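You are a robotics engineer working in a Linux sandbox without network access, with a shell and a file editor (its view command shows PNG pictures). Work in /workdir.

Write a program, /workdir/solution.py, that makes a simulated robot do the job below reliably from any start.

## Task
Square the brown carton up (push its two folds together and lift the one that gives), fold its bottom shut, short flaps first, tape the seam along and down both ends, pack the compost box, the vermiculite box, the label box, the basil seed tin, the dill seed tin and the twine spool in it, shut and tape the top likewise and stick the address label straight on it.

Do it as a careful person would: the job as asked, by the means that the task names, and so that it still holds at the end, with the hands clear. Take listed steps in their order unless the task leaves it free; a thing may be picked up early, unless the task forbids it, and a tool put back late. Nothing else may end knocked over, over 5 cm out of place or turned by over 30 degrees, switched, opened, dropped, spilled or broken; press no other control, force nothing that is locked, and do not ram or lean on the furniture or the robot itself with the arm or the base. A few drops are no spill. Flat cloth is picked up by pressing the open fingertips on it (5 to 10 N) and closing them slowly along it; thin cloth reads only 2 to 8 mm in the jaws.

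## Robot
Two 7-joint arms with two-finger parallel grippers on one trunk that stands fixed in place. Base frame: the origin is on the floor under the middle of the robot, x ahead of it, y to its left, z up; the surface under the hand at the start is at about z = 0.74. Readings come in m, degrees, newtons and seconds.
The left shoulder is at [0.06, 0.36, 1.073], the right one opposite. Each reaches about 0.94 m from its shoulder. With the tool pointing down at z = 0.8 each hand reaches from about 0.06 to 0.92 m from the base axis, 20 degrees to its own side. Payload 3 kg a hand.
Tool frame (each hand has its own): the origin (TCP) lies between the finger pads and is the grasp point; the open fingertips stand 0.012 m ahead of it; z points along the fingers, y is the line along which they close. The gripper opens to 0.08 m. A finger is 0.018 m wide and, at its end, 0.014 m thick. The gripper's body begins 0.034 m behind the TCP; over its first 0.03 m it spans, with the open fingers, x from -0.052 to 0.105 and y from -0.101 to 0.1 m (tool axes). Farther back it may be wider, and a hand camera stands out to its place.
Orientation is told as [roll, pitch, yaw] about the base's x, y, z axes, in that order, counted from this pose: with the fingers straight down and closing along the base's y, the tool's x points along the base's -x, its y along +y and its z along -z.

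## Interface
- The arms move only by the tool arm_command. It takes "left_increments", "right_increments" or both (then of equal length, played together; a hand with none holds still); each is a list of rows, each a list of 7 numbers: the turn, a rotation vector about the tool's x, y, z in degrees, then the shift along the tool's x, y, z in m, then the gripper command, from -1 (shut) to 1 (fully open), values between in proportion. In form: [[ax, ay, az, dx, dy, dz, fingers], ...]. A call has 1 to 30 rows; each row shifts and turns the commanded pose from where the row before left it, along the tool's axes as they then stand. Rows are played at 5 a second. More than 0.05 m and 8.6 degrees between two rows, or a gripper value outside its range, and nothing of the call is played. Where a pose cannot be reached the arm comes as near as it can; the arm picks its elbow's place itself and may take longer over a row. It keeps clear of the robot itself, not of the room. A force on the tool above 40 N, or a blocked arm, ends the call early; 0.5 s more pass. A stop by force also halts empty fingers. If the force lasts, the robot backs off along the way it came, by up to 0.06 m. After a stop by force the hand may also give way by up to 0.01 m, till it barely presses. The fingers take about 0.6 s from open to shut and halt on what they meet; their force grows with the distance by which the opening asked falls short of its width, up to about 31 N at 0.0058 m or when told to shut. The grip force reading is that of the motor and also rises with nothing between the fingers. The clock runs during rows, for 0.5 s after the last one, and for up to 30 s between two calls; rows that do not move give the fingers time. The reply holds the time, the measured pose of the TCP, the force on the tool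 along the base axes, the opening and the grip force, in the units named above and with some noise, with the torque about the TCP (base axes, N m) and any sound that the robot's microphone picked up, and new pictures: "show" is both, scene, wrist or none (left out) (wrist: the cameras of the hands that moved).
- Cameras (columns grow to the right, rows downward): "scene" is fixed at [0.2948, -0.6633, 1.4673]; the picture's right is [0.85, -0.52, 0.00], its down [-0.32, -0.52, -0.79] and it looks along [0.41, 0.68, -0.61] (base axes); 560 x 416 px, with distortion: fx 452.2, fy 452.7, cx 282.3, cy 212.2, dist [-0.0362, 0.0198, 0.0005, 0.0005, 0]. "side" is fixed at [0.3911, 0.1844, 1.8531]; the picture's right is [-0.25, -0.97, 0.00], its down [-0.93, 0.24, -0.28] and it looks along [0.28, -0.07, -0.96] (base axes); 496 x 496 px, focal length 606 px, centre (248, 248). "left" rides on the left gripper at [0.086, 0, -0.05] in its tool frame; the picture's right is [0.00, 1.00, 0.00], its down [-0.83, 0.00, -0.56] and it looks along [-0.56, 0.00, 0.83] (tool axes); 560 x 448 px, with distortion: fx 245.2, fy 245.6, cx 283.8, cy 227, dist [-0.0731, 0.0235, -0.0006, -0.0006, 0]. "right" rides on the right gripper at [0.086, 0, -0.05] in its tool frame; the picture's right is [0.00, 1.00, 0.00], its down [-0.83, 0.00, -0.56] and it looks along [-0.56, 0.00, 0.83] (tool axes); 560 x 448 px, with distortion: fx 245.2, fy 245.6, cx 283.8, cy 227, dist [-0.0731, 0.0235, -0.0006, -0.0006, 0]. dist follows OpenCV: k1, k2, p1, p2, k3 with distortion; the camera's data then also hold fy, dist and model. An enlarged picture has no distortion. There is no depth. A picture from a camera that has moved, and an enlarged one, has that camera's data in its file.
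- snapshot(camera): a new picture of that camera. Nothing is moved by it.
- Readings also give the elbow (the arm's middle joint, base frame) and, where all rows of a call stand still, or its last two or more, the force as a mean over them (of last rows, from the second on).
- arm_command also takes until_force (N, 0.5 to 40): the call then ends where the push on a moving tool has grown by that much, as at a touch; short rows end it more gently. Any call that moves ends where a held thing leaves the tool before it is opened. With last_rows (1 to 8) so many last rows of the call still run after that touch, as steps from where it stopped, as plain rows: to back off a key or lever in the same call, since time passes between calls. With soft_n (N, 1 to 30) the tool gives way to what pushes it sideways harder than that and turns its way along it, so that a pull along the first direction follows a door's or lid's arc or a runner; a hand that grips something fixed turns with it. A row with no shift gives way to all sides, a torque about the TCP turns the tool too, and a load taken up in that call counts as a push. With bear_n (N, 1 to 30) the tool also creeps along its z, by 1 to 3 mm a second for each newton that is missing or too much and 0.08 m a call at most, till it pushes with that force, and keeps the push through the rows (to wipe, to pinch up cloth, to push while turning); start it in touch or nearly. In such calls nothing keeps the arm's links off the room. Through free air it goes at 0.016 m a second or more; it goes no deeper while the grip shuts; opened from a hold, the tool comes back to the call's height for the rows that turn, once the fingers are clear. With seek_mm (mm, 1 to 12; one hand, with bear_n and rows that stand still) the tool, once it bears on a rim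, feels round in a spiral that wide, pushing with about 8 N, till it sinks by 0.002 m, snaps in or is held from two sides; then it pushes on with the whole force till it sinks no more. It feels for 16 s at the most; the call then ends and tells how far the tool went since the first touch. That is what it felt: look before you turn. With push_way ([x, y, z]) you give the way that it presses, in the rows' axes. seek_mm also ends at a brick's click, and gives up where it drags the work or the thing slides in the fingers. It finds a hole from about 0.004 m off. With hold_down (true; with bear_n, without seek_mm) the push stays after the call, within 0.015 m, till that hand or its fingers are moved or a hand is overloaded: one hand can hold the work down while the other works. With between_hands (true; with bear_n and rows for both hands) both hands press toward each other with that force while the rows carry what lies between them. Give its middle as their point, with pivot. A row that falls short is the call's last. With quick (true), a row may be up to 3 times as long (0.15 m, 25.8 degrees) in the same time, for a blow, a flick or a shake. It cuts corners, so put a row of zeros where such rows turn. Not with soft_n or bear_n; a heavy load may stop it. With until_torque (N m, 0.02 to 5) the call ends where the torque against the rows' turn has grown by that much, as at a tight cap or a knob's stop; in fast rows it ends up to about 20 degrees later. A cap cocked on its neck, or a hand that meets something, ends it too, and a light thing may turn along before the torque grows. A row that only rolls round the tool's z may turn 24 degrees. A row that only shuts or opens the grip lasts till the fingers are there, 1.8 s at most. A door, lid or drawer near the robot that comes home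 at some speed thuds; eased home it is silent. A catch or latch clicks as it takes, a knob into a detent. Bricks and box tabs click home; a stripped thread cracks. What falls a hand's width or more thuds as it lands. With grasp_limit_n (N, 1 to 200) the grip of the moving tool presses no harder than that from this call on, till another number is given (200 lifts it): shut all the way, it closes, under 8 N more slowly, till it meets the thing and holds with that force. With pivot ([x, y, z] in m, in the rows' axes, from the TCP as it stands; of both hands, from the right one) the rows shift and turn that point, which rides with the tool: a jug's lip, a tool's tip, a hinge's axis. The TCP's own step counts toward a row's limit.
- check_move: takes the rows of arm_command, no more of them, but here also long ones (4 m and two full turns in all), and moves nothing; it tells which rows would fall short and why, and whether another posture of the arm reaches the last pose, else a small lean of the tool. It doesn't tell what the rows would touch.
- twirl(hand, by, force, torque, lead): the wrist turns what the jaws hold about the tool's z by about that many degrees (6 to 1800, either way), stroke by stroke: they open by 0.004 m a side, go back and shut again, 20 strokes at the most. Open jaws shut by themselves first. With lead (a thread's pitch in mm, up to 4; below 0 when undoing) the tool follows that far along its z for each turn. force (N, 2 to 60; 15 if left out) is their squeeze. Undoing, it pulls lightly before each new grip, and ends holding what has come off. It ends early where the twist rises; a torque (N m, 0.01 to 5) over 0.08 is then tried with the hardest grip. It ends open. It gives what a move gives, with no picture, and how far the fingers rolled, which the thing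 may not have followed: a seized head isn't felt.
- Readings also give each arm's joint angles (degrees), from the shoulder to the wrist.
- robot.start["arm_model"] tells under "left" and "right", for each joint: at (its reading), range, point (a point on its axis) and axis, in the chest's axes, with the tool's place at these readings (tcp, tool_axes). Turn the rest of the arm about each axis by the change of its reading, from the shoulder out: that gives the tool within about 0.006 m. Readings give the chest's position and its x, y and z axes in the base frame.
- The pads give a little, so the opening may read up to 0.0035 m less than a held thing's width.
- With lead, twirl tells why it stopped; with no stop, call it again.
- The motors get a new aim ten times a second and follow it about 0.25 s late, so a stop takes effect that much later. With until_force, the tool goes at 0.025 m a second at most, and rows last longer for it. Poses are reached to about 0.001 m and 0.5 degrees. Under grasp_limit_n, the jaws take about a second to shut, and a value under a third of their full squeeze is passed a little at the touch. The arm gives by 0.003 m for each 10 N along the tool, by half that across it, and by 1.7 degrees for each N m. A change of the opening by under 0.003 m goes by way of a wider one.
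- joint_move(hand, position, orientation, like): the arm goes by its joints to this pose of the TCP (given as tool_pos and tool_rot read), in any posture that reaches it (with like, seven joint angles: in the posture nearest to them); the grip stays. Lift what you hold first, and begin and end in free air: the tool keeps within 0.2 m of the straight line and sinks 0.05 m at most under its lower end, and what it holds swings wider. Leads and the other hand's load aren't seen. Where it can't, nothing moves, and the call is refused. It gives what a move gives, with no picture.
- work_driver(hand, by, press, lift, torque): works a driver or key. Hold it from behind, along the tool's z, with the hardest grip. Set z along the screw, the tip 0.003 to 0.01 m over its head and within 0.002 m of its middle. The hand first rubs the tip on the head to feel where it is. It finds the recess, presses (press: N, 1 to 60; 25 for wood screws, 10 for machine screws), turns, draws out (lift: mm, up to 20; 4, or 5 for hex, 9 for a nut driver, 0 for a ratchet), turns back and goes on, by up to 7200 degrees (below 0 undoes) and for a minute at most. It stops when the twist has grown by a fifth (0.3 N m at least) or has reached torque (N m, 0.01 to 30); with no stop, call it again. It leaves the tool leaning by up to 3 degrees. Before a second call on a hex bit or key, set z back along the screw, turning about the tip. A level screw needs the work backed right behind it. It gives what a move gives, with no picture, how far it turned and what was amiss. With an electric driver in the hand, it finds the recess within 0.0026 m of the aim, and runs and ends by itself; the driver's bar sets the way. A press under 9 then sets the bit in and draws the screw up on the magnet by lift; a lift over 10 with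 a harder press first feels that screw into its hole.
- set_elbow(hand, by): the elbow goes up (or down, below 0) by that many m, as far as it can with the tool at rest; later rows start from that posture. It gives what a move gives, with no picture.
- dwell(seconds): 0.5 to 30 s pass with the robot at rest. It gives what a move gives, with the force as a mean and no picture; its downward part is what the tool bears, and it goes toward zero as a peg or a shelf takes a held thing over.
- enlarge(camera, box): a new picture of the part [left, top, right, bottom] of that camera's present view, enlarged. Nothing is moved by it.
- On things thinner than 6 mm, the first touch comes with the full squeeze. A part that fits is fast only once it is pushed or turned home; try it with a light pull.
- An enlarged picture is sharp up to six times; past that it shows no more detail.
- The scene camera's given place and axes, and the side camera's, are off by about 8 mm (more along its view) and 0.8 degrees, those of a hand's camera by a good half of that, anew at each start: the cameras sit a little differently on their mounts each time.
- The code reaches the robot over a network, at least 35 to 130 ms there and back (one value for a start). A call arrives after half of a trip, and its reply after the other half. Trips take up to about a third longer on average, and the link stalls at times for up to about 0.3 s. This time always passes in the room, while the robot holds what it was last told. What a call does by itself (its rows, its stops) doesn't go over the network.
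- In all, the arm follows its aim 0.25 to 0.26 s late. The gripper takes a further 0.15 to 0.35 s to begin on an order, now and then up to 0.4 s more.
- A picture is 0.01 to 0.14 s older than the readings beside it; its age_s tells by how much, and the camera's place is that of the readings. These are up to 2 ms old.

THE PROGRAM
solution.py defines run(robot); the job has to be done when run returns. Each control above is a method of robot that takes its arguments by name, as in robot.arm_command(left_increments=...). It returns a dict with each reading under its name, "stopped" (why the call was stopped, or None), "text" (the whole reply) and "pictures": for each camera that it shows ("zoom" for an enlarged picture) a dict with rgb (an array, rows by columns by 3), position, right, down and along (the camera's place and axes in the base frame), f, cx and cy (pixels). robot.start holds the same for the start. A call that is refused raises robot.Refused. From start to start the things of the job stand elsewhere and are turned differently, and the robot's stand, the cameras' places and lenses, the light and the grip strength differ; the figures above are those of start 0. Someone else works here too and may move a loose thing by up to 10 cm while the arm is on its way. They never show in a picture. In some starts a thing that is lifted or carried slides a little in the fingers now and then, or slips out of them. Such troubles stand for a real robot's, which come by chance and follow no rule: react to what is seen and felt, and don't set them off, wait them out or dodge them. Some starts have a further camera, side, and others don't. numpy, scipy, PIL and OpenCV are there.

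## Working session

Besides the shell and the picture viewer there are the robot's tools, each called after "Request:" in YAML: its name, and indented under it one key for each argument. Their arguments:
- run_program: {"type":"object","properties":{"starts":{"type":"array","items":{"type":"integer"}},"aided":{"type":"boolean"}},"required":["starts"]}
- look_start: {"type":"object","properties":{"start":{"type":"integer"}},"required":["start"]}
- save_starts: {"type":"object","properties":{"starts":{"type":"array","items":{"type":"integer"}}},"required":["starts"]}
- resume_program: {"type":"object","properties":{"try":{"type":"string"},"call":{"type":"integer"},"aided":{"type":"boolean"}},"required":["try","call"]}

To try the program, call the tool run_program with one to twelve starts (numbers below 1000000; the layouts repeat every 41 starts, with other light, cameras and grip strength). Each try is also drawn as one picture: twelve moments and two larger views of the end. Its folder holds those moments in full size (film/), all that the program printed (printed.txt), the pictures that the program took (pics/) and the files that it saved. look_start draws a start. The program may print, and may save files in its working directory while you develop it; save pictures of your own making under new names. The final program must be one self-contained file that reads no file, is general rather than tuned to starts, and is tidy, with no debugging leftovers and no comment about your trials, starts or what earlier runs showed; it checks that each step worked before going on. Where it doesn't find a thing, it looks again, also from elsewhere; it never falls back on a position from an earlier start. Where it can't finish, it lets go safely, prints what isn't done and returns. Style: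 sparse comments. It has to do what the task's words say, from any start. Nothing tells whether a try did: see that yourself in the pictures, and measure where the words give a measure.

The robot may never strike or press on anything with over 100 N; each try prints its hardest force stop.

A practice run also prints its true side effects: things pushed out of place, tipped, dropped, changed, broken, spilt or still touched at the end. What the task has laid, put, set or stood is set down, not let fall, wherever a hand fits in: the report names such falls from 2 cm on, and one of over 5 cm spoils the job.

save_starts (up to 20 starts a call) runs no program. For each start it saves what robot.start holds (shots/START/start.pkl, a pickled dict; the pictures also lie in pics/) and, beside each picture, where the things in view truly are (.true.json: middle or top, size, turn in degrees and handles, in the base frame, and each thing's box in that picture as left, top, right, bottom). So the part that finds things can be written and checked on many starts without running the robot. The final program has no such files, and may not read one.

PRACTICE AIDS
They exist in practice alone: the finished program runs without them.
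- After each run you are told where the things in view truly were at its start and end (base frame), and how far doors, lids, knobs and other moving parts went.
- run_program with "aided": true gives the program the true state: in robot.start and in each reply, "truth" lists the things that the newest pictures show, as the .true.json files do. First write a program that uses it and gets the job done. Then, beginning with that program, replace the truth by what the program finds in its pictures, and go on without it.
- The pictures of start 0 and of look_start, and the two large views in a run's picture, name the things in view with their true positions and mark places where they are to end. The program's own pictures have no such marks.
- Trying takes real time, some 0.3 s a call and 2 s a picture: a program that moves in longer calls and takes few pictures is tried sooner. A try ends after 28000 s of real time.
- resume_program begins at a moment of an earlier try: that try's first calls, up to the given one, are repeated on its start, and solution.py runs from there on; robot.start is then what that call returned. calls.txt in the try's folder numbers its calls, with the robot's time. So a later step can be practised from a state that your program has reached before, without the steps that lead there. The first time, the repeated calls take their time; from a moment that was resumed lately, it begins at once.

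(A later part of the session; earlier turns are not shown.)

View /workdir/tmp/a.png

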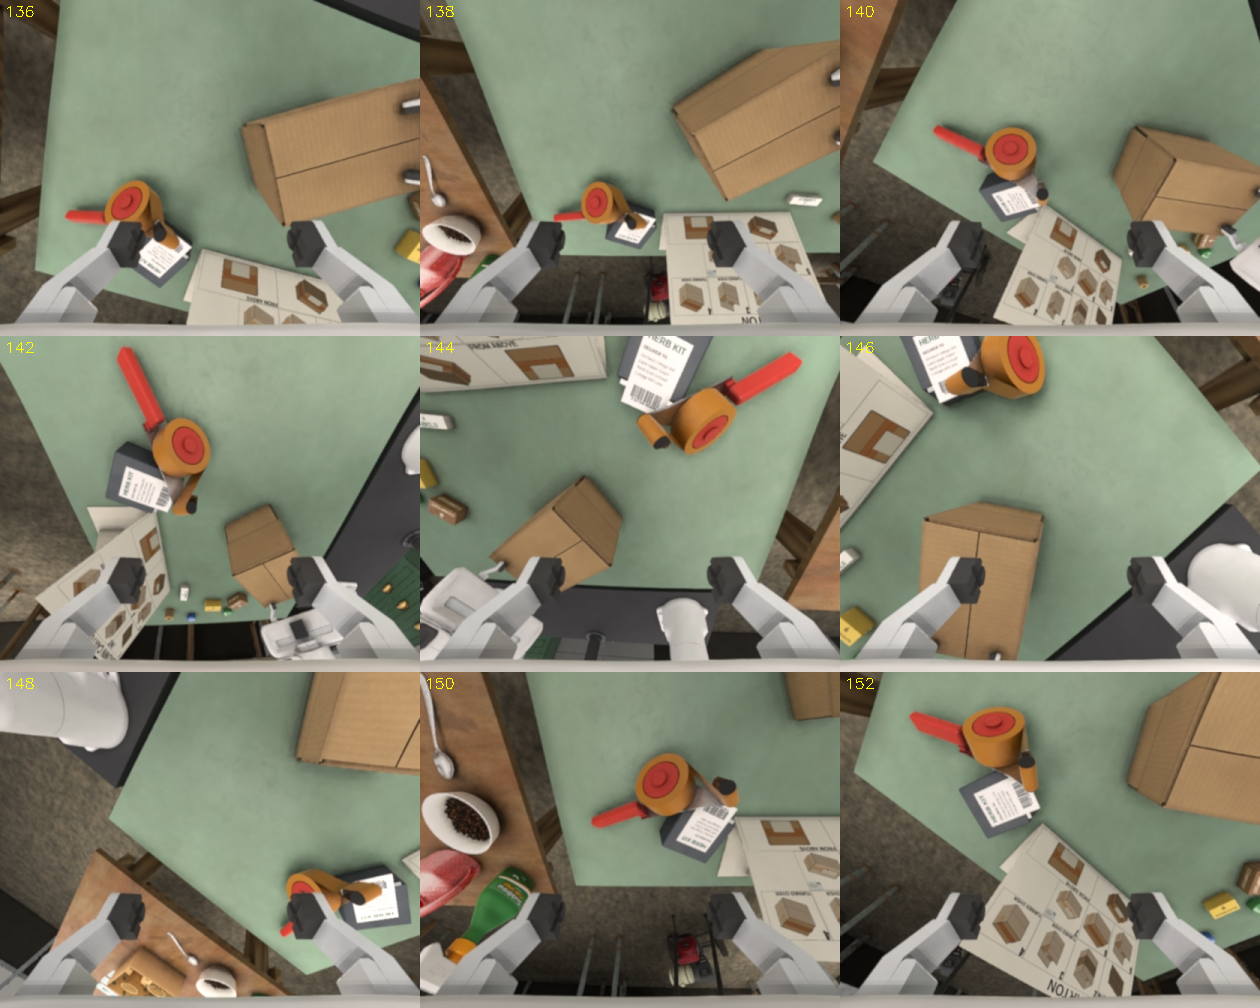

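```bash
cd /workdir && wc -l src/*.py
```

```text
    74 src/a_geom.py
   388 src/b_arm.py
   346 src/c_see.py
   148 src/d_things.py
   139 src/e_plan.py
  1032 src/f_job.py
    97 src/z_dev.py
  2224 total
```

```bash
cd /workdir && cat src/f_job.py
```

```text
# ---------------------------------------------------------------- hand poses at the carton

def on_flap(hinge, out, angle, radius, lean, inside=False):
    """Fingertips on a flap's outer or inner face, so far from its hinge."""
    R = leaning(out, lean)
    along = cos(angle) * Z - sin(angle) * out
    normal = (-1 if inside else 1) * (sin(angle) * Z + cos(angle) * out)
    if inside == (angle > -lean) and angle != -lean:
        edge = hinge + FLAP * along + (FLAP - radius) * R[:, 2]
        return outer_tip_at(edge, R, 0.03) if inside else inner_tip_at(edge + CARD * normal, R, 0.03)
    clear = 0.009 * abs(R[:, 0] @ normal) + (0 if inside else CARD)
    return hinge + radius * along + clear * normal - TIP * R[:, 2], R, 0.03


def folding(hinge, out, angle, radius, lean, aside=0):
    """The hand starts upright but for a tilt aside, which keeps its wrist off the other's."""
    p, R, gap = on_flap(hinge, out, angle, np.interp(angle, (-40, 0, 80), (0.058, 0.056, radius)),
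                        np.interp(angle, (0, 45), (0, lean)))
    tilted = turn(-out, np.interp(angle, (5, 35), (aside, 0))) @ R
    return p + TIP * (R - tilted)[:, 2], tilted, gap


def steps(start, end, by):
    return [*np.arange(start, end, by), end]


def gun_pose(roller, along, tilt):
    """The hand's pose with the roller at a point and the handle tilted from upright toward along."""
    handle, roll = sin(tilt) * along + cos(tilt) * Z, sin(tilt) * Z - cos(tilt) * along
    R = frame(np.cross(handle, roll) * cos(GUN_PITCH) - handle * sin(GUN_PITCH), -handle)
    return roller + GUN_GRIP * handle + 0.034 * roll, R


def seating(slip):
    """The gun's turn and shift in the tool frame, from its nod and sway (degrees) and its slide (mm) in the jaws."""
    return Rotation.from_rotvec(np.radians(slip[:2]) @ GUN_AXES[1:]).as_matrix(), slip[2] / 1000 * GUN_AXES[0]


def hub_slip(view):
    """How the held gun lies in the jaws, by the outline of its red hub; nan if that does not show."""
    red = view.tone[..., 0] + view.tone[..., 1]
    mask = cv2.morphologyEx((red > 0.7 * np.percentile(red[:250, :330], 75)).astype(np.uint8), cv2.MORPH_OPEN, np.ones((7, 7)))
    outlines = cv2.findContours(mask, cv2.RETR_EXTERNAL, cv2.CHAIN_APPROX_NONE)[0]
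    outline = max(outlines, key=cv2.contourArea, default=np.zeros((0, 1, 2), int))[::4]
    outline = outline[view.clear[outline[:, 0, 1], outline[:, 0, 0]] > 0]
    if len(outline) < 40:
        return np.full(3, np.nan)
    flat = cv2.undistortPoints((outline - view.middle) / view.focal, np.eye(3), vec(*view.lens))[:, 0]
    rays = np.c_[flat, np.ones(len(flat))] @ CAMERA_AXES.T

    def misses(slip):
        Q, shift = seating(slip)
        centre, normal = Q @ (vec(0.1036 - GUN_GRIP, 0.026, -0.021) @ GUN_AXES + shift) - CAMERA, Q @ GUN_AXES[2]
        return 1000 * (np.linalg.norm(rays * (centre @ normal / (rays @ normal))[:, None] - centre, axis=1) - 0.036)

    found = least_squares(misses, np.zeros(3), loss='cauchy')
    return found.x if np.median(np.abs(found.fun)) < 1 else np.full(3, np.nan)


def pinching(hand, tip, toward, dip):
    R = frame(toward * cos(dip) - Z * sin(dip), SIDE[hand] * np.cross(Z, toward))
    return tip - TIP * R[:, 2], R


# ---------------------------------------------------------------- the job

SURVEYS = [[((0.36, 0.25, 1.17), (0.62, 0.25), (0, 1)), ((0.5, 0.4, 1.17), (0.68, 0.22), (1, 1)),
            ((0.66, 0.46, 1.17), (0.62, 0.16), (1, 0)), ((0.72, 0.24, 1.17), (0.5, 0.2), (0, -1)),
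            ((0.5, 0.24, 1.15), (0.46, 0.2), (1, -1))],
           [((0.4, 0.2, 1.16), (0.45, 0.42), (-1, 1)), ((0.6, 0.38, 1.16), (0.85, 0.4), (0, 1)),
            ((0.62, 0.22, 1.17), (0.8, 0.1), (1, 1)), ((0.36, 0.3, 1.17), (0.38, 0.12), (1, 0))]]
RETRIES = 3
TAIL = 0.048


class Job:
    def __init__(self, robot):
        self.arms = Arms(robot)
        self.flat, self.gun, self.label, self.leaflet, self.goods = make_things()
        self.carton = Carton()
        self.bare = dict.fromkeys(HANDS)
        self.table = self.stand = self.front = self.held = None
        self.zones, self.packed, self.views, self.homes = [], [], [], {}
        self.slip = self.first_slip = np.zeros(3)
        self.holding = self.peeled = None

    # ------------------------------------------------------------ looking

    def view(self, hand):
        picture = self.arms.robot.snapshot(camera=hand)['pictures'][hand]
        view = View(picture, self.arms.mount[hand], self.arms.gap(hand), self.bare[hand])
        self.bare[hand] = view.bare
        return view

    def look(self, goals, work=None):
        self.arms.travel(goals, self.height(), work, hold=1)
        return [self.view(h) for h in goals]

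    def height(self):
        """The height at which the fingers clear all that is within the arms' usual reach."""
        if self.crowded() or self.held and self.held[0] is self.leaflet:
            return 1.09 if self.carton.pose is None else 1.135
        if self.carton.pose is None:
            return 0.92
        return max(1.0, placed(np.vstack(self.carton.bodies()), self.carton.pose)[:, 2].max() + 0.085)

    def crowded(self):
        return self.leaflet.pose is not None and apart(ground(STAND_ZONE, STANDS[-1]), self.leaflet.footprint()) < 0

    def rest(self, *hands, outward=10):
        self.arms.travel({h: home(h, outward) for h in hands}, self.height())
        for hand in hands:
            self.arms.unwind(hand, outward)

    def settle(self, hands):
        self.rest(*[h for h in hands if abs(self.arms.joints(h)[2]) > 60])

    def free_hands(self):
        return ['right'] if self.holding else [OTHER[self.peeled]] if self.peeled else HANDS

    def make_way(self, hand):
        if OTHER[hand] in self.free_hands() and self.arms.place(OTHER[hand])[1] * SIDE[hand] > -0.35:
            self.rest(OTHER[hand])

    def scan(self, poses):
        views = []
        for eye, target, right in poses:
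            views += self.look({h: (*looking(vec(*eye) * (1, m, 1), vec(target[0], m * target[1], TABLE),
                                             vec(m * right[0], right[1], 0)), OPEN)
                                for h, m in SIDE.items() if h in self.free_hands()})
        return views

    def box(self):
        return self.flat if self.carton.pose is None else self.carton

    def others(self, thing=None):
        things = [self.box(), self.gun, self.label, self.leaflet] + [g for g in self.goods if g not in self.packed]
        return [t for t in things if t is not thing and t.pose is not None]

    def survey(self):
        """Finds all things, and with them how the cameras sit on the hands."""
        things = [self.flat, self.gun, self.label, self.leaflet] + self.goods
        arms, flat, mounts, views = self.arms, self.flat, list(self.arms.mount.values()), []
        arms.go({h: [(level(p, max(1.12, p[2])), R)] for h, (p, R) in arms.aim.items()})
        for poses in SURVEYS:
            views += self.scan(poses)
            bare = bare_cells(views)
            self.table = bare[hull(bare), :2]
            for thing in things:
                if thing.pose is None and find(thing, views, self.table, taken=self.others(), tolerance=5):
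                    if thing is flat:
                        fit([flat], views, (10, 5), mounts)
            fit([t for t in self.others() if t is not self.leaflet], views, (6, 4, 3), mounts)
            missing = [t.name for t in things if t.pose is None]
            if not missing:
                break
        else:
            raise Failed('not found: ' + ', '.join(missing))
        before = flat.pose
        close = self.look({h: (flat.centre(0.14) + 0.13 * m * Y, leaning(m * Y, 0)) for h, m in SIDE.items()})
        fit([flat], close, (14, 10, 6))
        if agreement(flat, close, 8)[0] > 0.7 and not moved(flat, before):
            flat.pose = before
            fit([t for t in things if t is not self.leaflet], views + close, (10, 6, 4, 3), mounts)
        else:
            self.locate(flat, 'left')
        for hand in HANDS:
            arms.resync(hand)

    def overhead(self, hand, place, height):
        out = level(place - SHOULDER[hand], 0)
        eye = level(SHOULDER[hand] + unit(out) * np.clip(dist(out) - 0.1, 0.3, 0.58), height)
        return (*looking(eye, level(place, TABLE), np.cross(Z, out)), OPEN)

    def locate(self, thing, hand, views=None):
        """Finds a thing again: in the given pictures, else from above its last place, else from all round."""
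        def spot(views, near, any_side=thing.fallen):
            if any_side:
                return find_fallen(thing, views, self.table, near, self.others(thing))
            return (follow(thing, views) and (near is not None or not thing.sided)
                    or find(thing, views, self.table, near, self.others(thing)))

        if thing is not self.leaflet:
            if views and spot(views, thing.pose, thing.fallen and thing in self.goods):
                return
            self.make_way(hand)
            if spot(self.look({hand: self.overhead(hand, thing.centre(), 1.16)}), thing.pose):
                return
        if not any(spot(self.scan(poses), None) for poses in SURVEYS):
            raise Failed(f'the {thing.name} is not to be found')

    def measure(self):
        """Looks at the carton from both sides; returns its middle, its axis and its cross axis."""
        carton, middle = self.carton, self.frame()[0]
        views = self.look({h: (*looking(level(middle + 0.29 * SIDE[h] * Y, max(1.14, middle[2] + 0.33)),
                                        middle + 0.05 * Z, SIDE[h] * X), OPEN) for h in self.free_hands()})
        expected = carton.pose
        if carton.middle == HALF_WIDTH:
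            guesses = [np.r_[expected[:3], skew, expected[4:]] for skew in (20, 40, 55, 70, 85)]
        else:
            guesses = [np.r_[expected[:6], long, long] for long in (-73, -35, 0, 25, 50, 90)]
        for carton.pose in [expected] + guesses:
            if follow(carton, views) or find(carton, views, self.table, expected, self.others(carton), 2.5):
                break
        else:
            carton.pose = expected
            raise Failed('the carton is not as it should be')
        self.views = views
        self.rest(*[h for h in self.free_hands() if not self.arms.untwist(h)])
        astray = dist(carton.pose[:2], self.stand[:2]) + abs(carton.pose[2] - self.stand[2]) / 400
        if astray > 0.03 and carton.middle != HALF_WIDTH and self.free_hands() == HANDS:
            self.tumble(0, carton.middle, (0, 0.02))
            self.measure()
        return self.frame()

    # ------------------------------------------------------------ handling things

    def choose(self, thing, place=None, packing=False, hands=None, least=6):
        """The best hand and grasp for a thing at a place, or None; for packing, with the open carton standing by."""
        special = {self.gun: [OVERTURNED_GRASP if self.gun.overturned else GUN_GRASP], self.leaflet: LEAFLET_GRASPS}
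        grasps = special.get(thing) or good_grasps(thing, packing)
        others = self.others(thing)
        if packing and self.box() is self.flat:
            others[0] = Carton()
            others[0].expect(self.stand, self.stand[2], HALF_HEIGHT, 0, -80)
        hands = hands or ([self.label_hand()] if thing is self.leaflet else self.free_hands())
        return best_grasp(thing.pose if place is None else place, grasps, walls(others), hands, least)

    def serves(self, thing, place, least=14):
        """Whether the job can go on with the thing at that place."""
        if thing is self.leaflet:
            poses = hand_pose(self.gun.pose, GUN_GRASP), (*self.label_end(-0.05, 0.06), 0.03), (*self.label_end(0, 0), 0.03)
            return min(room(pose, walls([thing], place)) for pose in poses) > 0.015
        if thing is self.gun:
            return bearing(place - SHOULDER['right']) < 22 and self.choose(thing, place, hands=['right'])
        return self.choose(thing, place, True, HANDS, least)

    def approach(self, thing, touches, above, path=()):
        """Brings the hands over a thing and looks; False if it is no longer where that was planned for."""
        planned = thing.pose
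        self.settle(touches)
        goals = {h: shifted(hand_pose(planned, t), (above - t.spot[2]) * Z) for h, t in touches.items()}
        work = {h: [hand_pose(p, t) for p in (planned, *path)] for h, t in touches.items()}
        work = {h: way + [shifted(way[-1], (0.2 if thing is self.gun else 0.07) * Z)] for h, way in work.items()}
        if thing is self.leaflet:
            self.locate(thing, None)
            self.rest(*HANDS)
        else:
            self.locate(thing, next(iter(touches)), self.look(goals, work))
        if moved(thing, planned):
            return False
        if not all(self.arms.arrived(h, goal) for h, goal in goals.items()):
            self.arms.travel(goals, self.height(), work)
        return True

    def take(self, thing, hand, grasp):
        arms = self.arms
        self.make_way(hand)
        above = 0.1 if thing is self.gun else max(0.07, grasp.spot[2] + 0.04 + 0.02 * (thing is self.leaflet))
        if not self.approach(thing, {hand: grasp}, above):
            return False
        pose = hand_pose(thing.pose, grasp)
        arms.move(hand, shifted(pose, (above - 0.015 - grasp.spot[2]) * Z))
        if not arms.move(hand, pose, until_force=6):
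            arms.squeeze(hand, GENTLE if thing in self.goods else UNLIMITED)
            if -0.007 < arms.gap(hand) - grasp.width < 0.003:
                self.homes.setdefault(thing, thing.pose)
                thing.sided = False  # from here on it is known which end is which
                self.held, self.slip = (thing, hand, grasp), np.zeros(3)
                if thing is self.gun:
                    self.first_slip = hub_slip(self.view(hand))
                arms.shift(hand, 0.02 * Z, 0.07 * Z, step=0.025, hold=1)
                self.check_hold()
                return True
            arms.release(hand, grasp.opening)
        arms.shift(hand, 0.07 * Z, step=0.025)
        return False

    def gripping(self):
        _, hand, grasp = self.held
        return self.arms.opening[hand] == SHUT and self.arms.gap(hand) > grasp.width - 0.009

    def check_hold(self):
        if not self.gripping():
            raise Failed(f'the {self.held[0].name} slipped out of the fingers')

    def check_seat(self):
        """Notes how the gun has turned and slid in the jaws since it was gripped."""
        self.check_hold()
        slip = hub_slip(self.view(self.held[1])) - np.nan_to_num(self.first_slip)
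        if np.isfinite(slip).all():
            self.slip = slip

    def seated(self, pose):
        Q, shift = seating(self.slip)
        return pose[0] - pose[1] @ shift, pose[1] @ Q.T

    def set_down(self, place):
        arms, (thing, hand, grasp) = self.arms, self.held
        down = self.seated(hand_pose(place, grasp))
        if thing is self.gun and arms.axes(hand)[2, 2] > -0.7 and not thing.fallen:
< truncated lines 304-738 >
... ((-0.04, high, -25), (-0.03, -TAIL, -45), (-0.006, -TAIL, -45), (-0.006, 0.012, -45),
                                        (0.005, 0.012, -15), (0.065, 0.012, -15), (0.15, 0.012, 14))]
        work += [at(last, *p) for p in ((0, 0.012, 40), (0.022, -0.004, 65), (0.012, -TAIL, 65), (0.015, -TAIL, 31))]
        for tilt in (-3, 8):
            arms.steer('right', [at(first, -0.06, high + 0.02, tilt), at(first, -0.04, high, tilt)], work, wrist_over)
            if arms.joints('right')[4] < -100:
                break
        else:
            raise Failed('the right wrist did not turn over')
        self.check_seat()
        if np.abs(self.slip / (14, 6, 22)).max() > 1:
            raise Failed('the tape gun has slid in the jaws')
        roll(first, (-0.04, high, -25), (-0.028, -TAIL, -45), step=0.02, hold=2)
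        first = first - u * meet(at(first, -0.012, -TAIL, -45), -u)
        roll(first, (-0.005, -TAIL, -45), step=0.003, hold=3)
        roll(first, (-0.005, -0.004, -45), step=0.005, hold=2)
        roll(first, (-0.008, 0.003, -45), (-0.009, 0.01, -38), (-0.005, 0.017, -26), (0.004, 0.019, -15),
             (0.011, 0.018, -15), (0.011, 0.013, -15), step=0.004, sweep=3)
        arms.press('right', arms.aim['right'], 6, 4)
        arms.press('right', shifted(arms.aim['right'], -0.054 * u), 6, 2, step=0.004)
        if 'rip' not in arms.heard or 'snap' in arms.heard:
            raise Failed('the tape did not take on the flaps')
        if self.holding == 'seam':
            self.hold_aside()
        up = arms.place('right')[2] - at(first, 0, 0, -15)[0][2]
        for ahead, tilt in ((-0.127, -8), (-0.097, 2), (-0.067, 14), (-0.037, 26), (-0.007, 38)):
            arms.press('right', at(last, ahead, up, tilt), 6, 3, step=0.006, sweep=2)
            self.check_hold()
            if not arms.arrived('right', at(last, ahead, 0.012, tilt), 0.014):
                raise Failed('the roller did not follow the seam')
            up = arms.place('right')[2] - at(last, 0, 0, tilt)[0][2]
        last = last + (up - 0.011) * Z
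        roll(last, (0.004, 0.01, 44), (0.016, 0.007, 54), (0.023, -0.004, 65), step=0.004, sweep=2.5, hold=1)
        last = last + u * meet(at(last, 0.012, -0.004, 65), u)
        roll(last, (0.007, -0.008, 65), (0.006, -0.014, 65), (0.006, -TAIL, 65), step=0.004, hold=2)
        for ahead, tilt in ((0.011, 50), (0.01, 41), (0.011, 36), (0.012, 31)):
            if 'snap' in roll(last, (ahead, -TAIL, tilt), step=0.006, sweep=2, hold=2):
                break
        roll(last, (0.035, -TAIL, 41), step=0.01)
        self.release_flaps()
        arms.move('right', at(last, 0.035, 0.03, 41), gun_pose(top + 0.07 * Z - 0.03 * w, -u, 10), step=0.03)

    def hold_aside(self):
        """Once the tape holds the flaps, the left hand leaves the seam and steadies the carton from its side."""
        arms, (middle, u, w) = self.arms, self.frame()
        R, spot = leaning(w, 35), middle + HALF_HEIGHT * Z + 0.066 * w
        self.holding = None
        arms.shift('left', 0.02 * Z, step=0.005)
        arms.shift('left', 0.06 * Z - 0.05 * u)
        arms.steer('left', [(outer_tip_at(spot + 0.07 * Z + 0.08 * w - 0.15 * u, R)[0], leaning(unit(w - u), 35)),
                            outer_tip_at(spot + 0.06 * Z + 0.05 * w, R)], [outer_tip_at(spot, R)], elbow_out)
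        arms.move('left', outer_tip_at(spot + 0.006 * Z, R))
        self.hold_flaps(spot, R, 16, 'side')

    def release_flaps(self):
        self.holding = None
        self.arms.shift('left', 0.03 * Z, step=0.01)
        self.arms.shift('left', 0.12 * Z + 0.06 * self.frame()[2])
        self.rest('left')

    def tape_contrast(self):
        """The least difference in colour between the seam's line and the card beside it, on top and on both ends."""
        middle, u, w = self.frame()
        top = middle + HALF_HEIGHT * Z
        spots = [(top + a * u, Z) for a in np.linspace(-0.09, 0.09, 7)]
        spots += [(top + k * HALF_LENGTH * u - down * Z, k * u) for k in (1, -1) for down in (0.012, 0.028)]
        shown = []
        for spot, normal in spots:
            found = [view.sample(view.tone[..., 1] - view.tone[..., 0], spot + np.outer((-0.05, -0.007, 0.007, 0.05), w))[0]
                     for view in self.views if unit(view.eye - spot) @ normal > 0.15]
            shown.append(max([abs(v[1:3].mean() - v[::3].mean()) for v in found], default=1))
        return min(shown)

    # ------------------------------------------------------------ packing

    def open_top(self):
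        if max(self.carton.pose[6:]) > -58:
            self.splay(True, -135)

    def pack(self):
        self.open_top()
        if max(self.carton.pose[4:6]) > 14:
            self.splay(False, -28)
        for good in self.goods:
            for _ in range(2 * RETRIES):
                if good not in self.packed:
                    self.pack_one(good)
            if good not in self.packed:
                raise Failed(f'the {good.name} could not be packed')
        self.measure()

    def pack_one(self, good):
        arms = self.arms
        choice = self.choose(good, packing=True)
        if choice is None:
            self.put_aside(good)
            return
        hand, grasp = choice
        if not self.take(good, hand, grasp):
            return
        middle, u, w = self.frame()
        spot, R = middle + good.slot[0] * u + good.slot[1] * w, leaning(-np.sign(good.slot[0]) * u, 0)
        entry = spot + (np.clip(good.slot[0], -0.032, 0.032) - good.slot[0]) * u  # clear of the short flaps' edges
        rim = middle[2] + LONG_HINGE
        arms.travel({hand: (level(entry, self.height()), R)}, self.height(), {hand: [(level(spot, rim - 0.04), R)]})
        arms.move(hand, (level(entry, rim + 0.06), R))
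        arms.move(hand, (level(entry, rim + 0.024), R), (level(spot, rim + 0.008), R), step=0.009)
        if arms.touch(hand, (level(spot, rim - 0.037), R), -0.008 * Z, 5) < -0.025:
            raise Failed(f'something is in the way of the {good.name}')
        self.check_hold()
        arms.release(hand, grasp.width + 0.006)
        self.packed.append(good)
        self.held = None
        arms.move(hand, (level(spot, rim + 0.008), R), (level(entry, rim + 0.06), R), (level(entry, self.height()), R))

    # ------------------------------------------------------------ label

    def label_hand(self):
        return 'left' if self.label.pose[1] > 0 else 'right'

    def label_end(self, ahead, up):
        axis = self.label.axis()
        return pinching(self.label_hand(), self.label.centre(0.08 + up) + (ahead - 0.043) * axis, axis, 45)

    def peel_label(self):
        """Pinches the label's overhanging end and draws it off its liner."""
        arms, hand, end = self.arms, self.label_hand(), self.label_end
        self.rest(OTHER[hand])
        self.locate(self.label, hand, self.look({hand: (*end(-0.05, 0.06), 0.03)}, {hand: [end(0, 0), end(0, 0.145)]}))
        arms.travel({hand: (*end(-0.04, 0.002), 0.03)}, arms.place(hand)[2] - 0.01)
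        arms.move(hand, end(0, 0.002), step=0.01, hold=1)
        arms.move(hand, (*end(0, -0.003), SHUT), hold=5)
        self.peeled = hand
        arms.move(hand, end(0, 0.01), end(0.005, 0.035), end(0.01, 0.065), end(0, 0.105), end(-0.04, 0.145), step=0.01, hold=1)
        if coloured([self.view(hand)], placed(grid(0, 0.05, -0.03, 0.03, 0.075), self.label.pose), WHITE) > 0.45:
            self.peeled = None
            raise Failed('the label stayed on its feeder')

    def make_room(self):
        """Sets the finished carton aside where the leaflet, if that was moved, has to go back."""
        if self.leaflet in self.homes:
            zone = self.leaflet.footprint(self.homes[self.leaflet] + 0.02 * X)
            self.stand = self.free_place(self.carton, vec(0.6, 0.03, -90), [zone], 0.04, lambda place: True)
            self.measure()

    def stick_label(self):
        """Lowers the hanging label onto the front flap, far end first, and presses it down."""
        if not self.peeled:
            self.make_room()
            self.peel_label()
        arms, hand, other, (middle, u, w) = self.arms, self.peeled, OTHER[self.peeled], self.measure()
        spot = middle + (HALF_HEIGHT - 0.0005) * Z + 0.036 * np.sign(self.front @ w) * w
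        u = -SIDE[hand] * u

        def lowering(angle):
            dip = max(angle, 45)
            free = 0.105 * (1 - math.radians(dip - angle) ** 2 / 10)
            return pinching(hand, spot - 0.057 * u + free * (cos(angle) * u + sin(angle) * Z), -u, dip)

        def dab(ahead, up):
            return outer_tip_at(spot - ahead * u + up * Z, leaning(-u, 22), 0.03)

        arms.travel({other: shifted(dab(0.2, 0.06), 0.16 * SIDE[other] * w)}, self.height(), {other: [dab(0.047, 0), dab(-0.05, 0)]})
        arms.travel({hand: pinching(hand, spot - 0.057 * u + 0.14 * Z, -u, 90)}, TABLE + 0.24,
                    {hand: [lowering(75), lowering(45), lowering(14)]}, hold=4)
        arms.move(hand, shifted(lowering(75), 0.02 * Z), step=0.01, hold=2)
        arms.move(hand, lowering(75), step=0.004, hold=2)
        arms.move(hand, *map(lowering, steps(70, 14, -5)), hold=2)
        arms.move(other, dab(0.08, 0.03), dab(0.045, 0.008), step=0.02)
        arms.move(other, dab(0.045, -0.003), step=0.004, hold=2)
        arms.grip(hand, 0.012, 5)
        self.peeled = None
        arms.shift(hand, 0.04 * u, step=0.004)
        arms.shift(hand, 0.1 * Z + 0.14 * u)
        for ahead in (0.025, 0.005, -0.015, -0.035, -0.05):
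            arms.move(other, *arms.by(other, 0.015 * Z), dab(ahead, 0.01))
            arms.move(other, dab(ahead, -0.003), step=0.005, hold=2)
        arms.shift(other, 0.03 * Z)
        self.measure()
        if coloured(self.views, placed(grid(-0.05, 0.05, -0.03, 0.03, spot[2] - TABLE), (*spot[:2], bearing(u))), WHITE) < 0.35:
            raise Failed('the label is not on the carton')

    # ------------------------------------------------------------ the whole

    def steps(self):
        return [('find the things', self.survey), ('square the carton', self.square_up),
                ('stand it on end', self.stand_up), ('shut and tape its bottom', lambda: self.seal(self.shut_bottom)),
                ('turn it over', self.turn_over), ('pack the goods', self.pack),
                ('shut and tape its top', lambda: self.seal(self.shut_top)), ('stick the label on', self.stick_label),
                ('put things back', self.put_back)]

    def look_for_dropped(self):
        """A good that was lost over the open carton and is not on the table has fallen in."""
        (thing, hand, grasp), self.held = self.held, None
        where, thing.fallen = self.arms.place(hand), thing is not self.leaflet
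        self.arms.release(hand, OPEN)
        if dist(where[:2], hand_pose(thing.pose, grasp)[0][:2]) > 0.05:
            thing.pose = vec(*where[:2], thing.pose[2])
        try:
            self.locate(thing, hand)
        except Failed:
            if not (thing in self.goods and self.carton.middle == HALF_HEIGHT and dist(where[:2], self.carton.pose[:2]) < 0.15):
                raise
            self.packed.append(thing)

    def pass_gun(self):
        """Hangs the held gun nose down between the hands, and the other hand takes it from its other side."""
        arms, (gun, giver, _), height = self.arms, self.held, self.height() + 0.14
        taker = OTHER[giver]

        def at(hand, out):
            place = vec(0.56, SIDE[hand] * (0.003 + out), height + GUN_REGRIP * (hand == giver))
            return place, leaning(SIDE[hand] * Y, 90 - GUN_PITCH)

        self.rest(*HANDS)
        arms.fly({giver: [at(giver, 0.25), at(giver, 0)], taker: [(*at(taker, 0.25), GUN_GRASP.opening), at(taker, 0.15)]},
                 {taker: [at(taker, 0)]})
        arms.move(taker, at(taker, 0.04))
        if self.gripping() and not arms.move(taker, at(taker, 0), until_force=6):
            arms.squeeze(taker, UNLIMITED)
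            if abs(arms.gap(taker) - GUN_GRASP.width) < 0.004:
                self.held, self.first_slip = (gun, taker, GUN_GRASP), np.zeros(3)
                gun.lay(False)
        free = OTHER[self.held[1]]
        arms.release(free, GUN_GRASP.opening)
        for hand in (free, OTHER[free]):
            arms.move(hand, at(hand, 0.25))
            self.rest(hand)
        self.check_hold()

    def recover_gun(self):
        """Turns the fallen gun over if need be, and leaves it where the right hand can take it."""
        gun = self.gun
        self.locate(gun, self.free_hands()[0 if gun.pose[1] > 0 else -1])
        for _ in range(2 * RETRIES):
            if not gun.overturned and self.serves(gun, gun.pose):
                gun.fallen = False
                return
            if self.holding:
                self.release_flaps()
                self.measure()
            choice = self.choose(gun)
            if not (gun.overturned and choice):
                self.put_aside(gun)
            elif self.take(gun, *choice):
                self.pass_gun()
                self.put_down(gun.pose, 0.03, 'right' if self.held[1] == 'left' else None)
        raise Failed('the fallen tape gun could not be laid ready')

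    def let_go(self):
        """After a mishap: lifts the hands, and sets down or looks for what was held."""
        arms = self.arms
        with contextlib.suppress(Failed):  # the loss of a thing may stop the move after it, too
            arms.shift(self.free_hands()[0], 0 * Z)
        for hand in self.free_hands():
            arms.resync(hand)
            push = arms.force(hand)
            arms.shift(hand, 0.008 * unit(push) * (dist(push) > 5) + 0.01 * Z, 0.1 * Z, step=0.02)
        if self.holding == 'side':
            self.release_flaps()
        if self.held:
            if self.gripping():
                self.put_down(self.held[0].pose, 0, self.held[1])
            else:
                self.look_for_dropped()
        self.rest(*self.free_hands())

    def attempt(self, step):
        for tries in range(2 * RETRIES):
            try:
                if tries:
                    self.let_go()
                    if self.carton.pose is not None and not self.holding:
                        self.measure()
                    if self.gun.fallen:
                        self.recover_gun()
                return step()
            except Failed as trouble:
                print(f'Trouble: {trouble}.')
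        raise Failed('it did not work out')


def run(robot):
    job = Job(robot)
    steps = job.steps()
    for k, (_, step) in enumerate(steps):
        try:
            job.attempt(step)
        except Exception as trouble:
            print(f'Stopped: {trouble}. Not done: ' + ', '.join(name for name, _ in steps[k:]) + '.')
            job.holding = None
                job.let_go()
            return
    print('The carton is packed, taped and labelled.')
```

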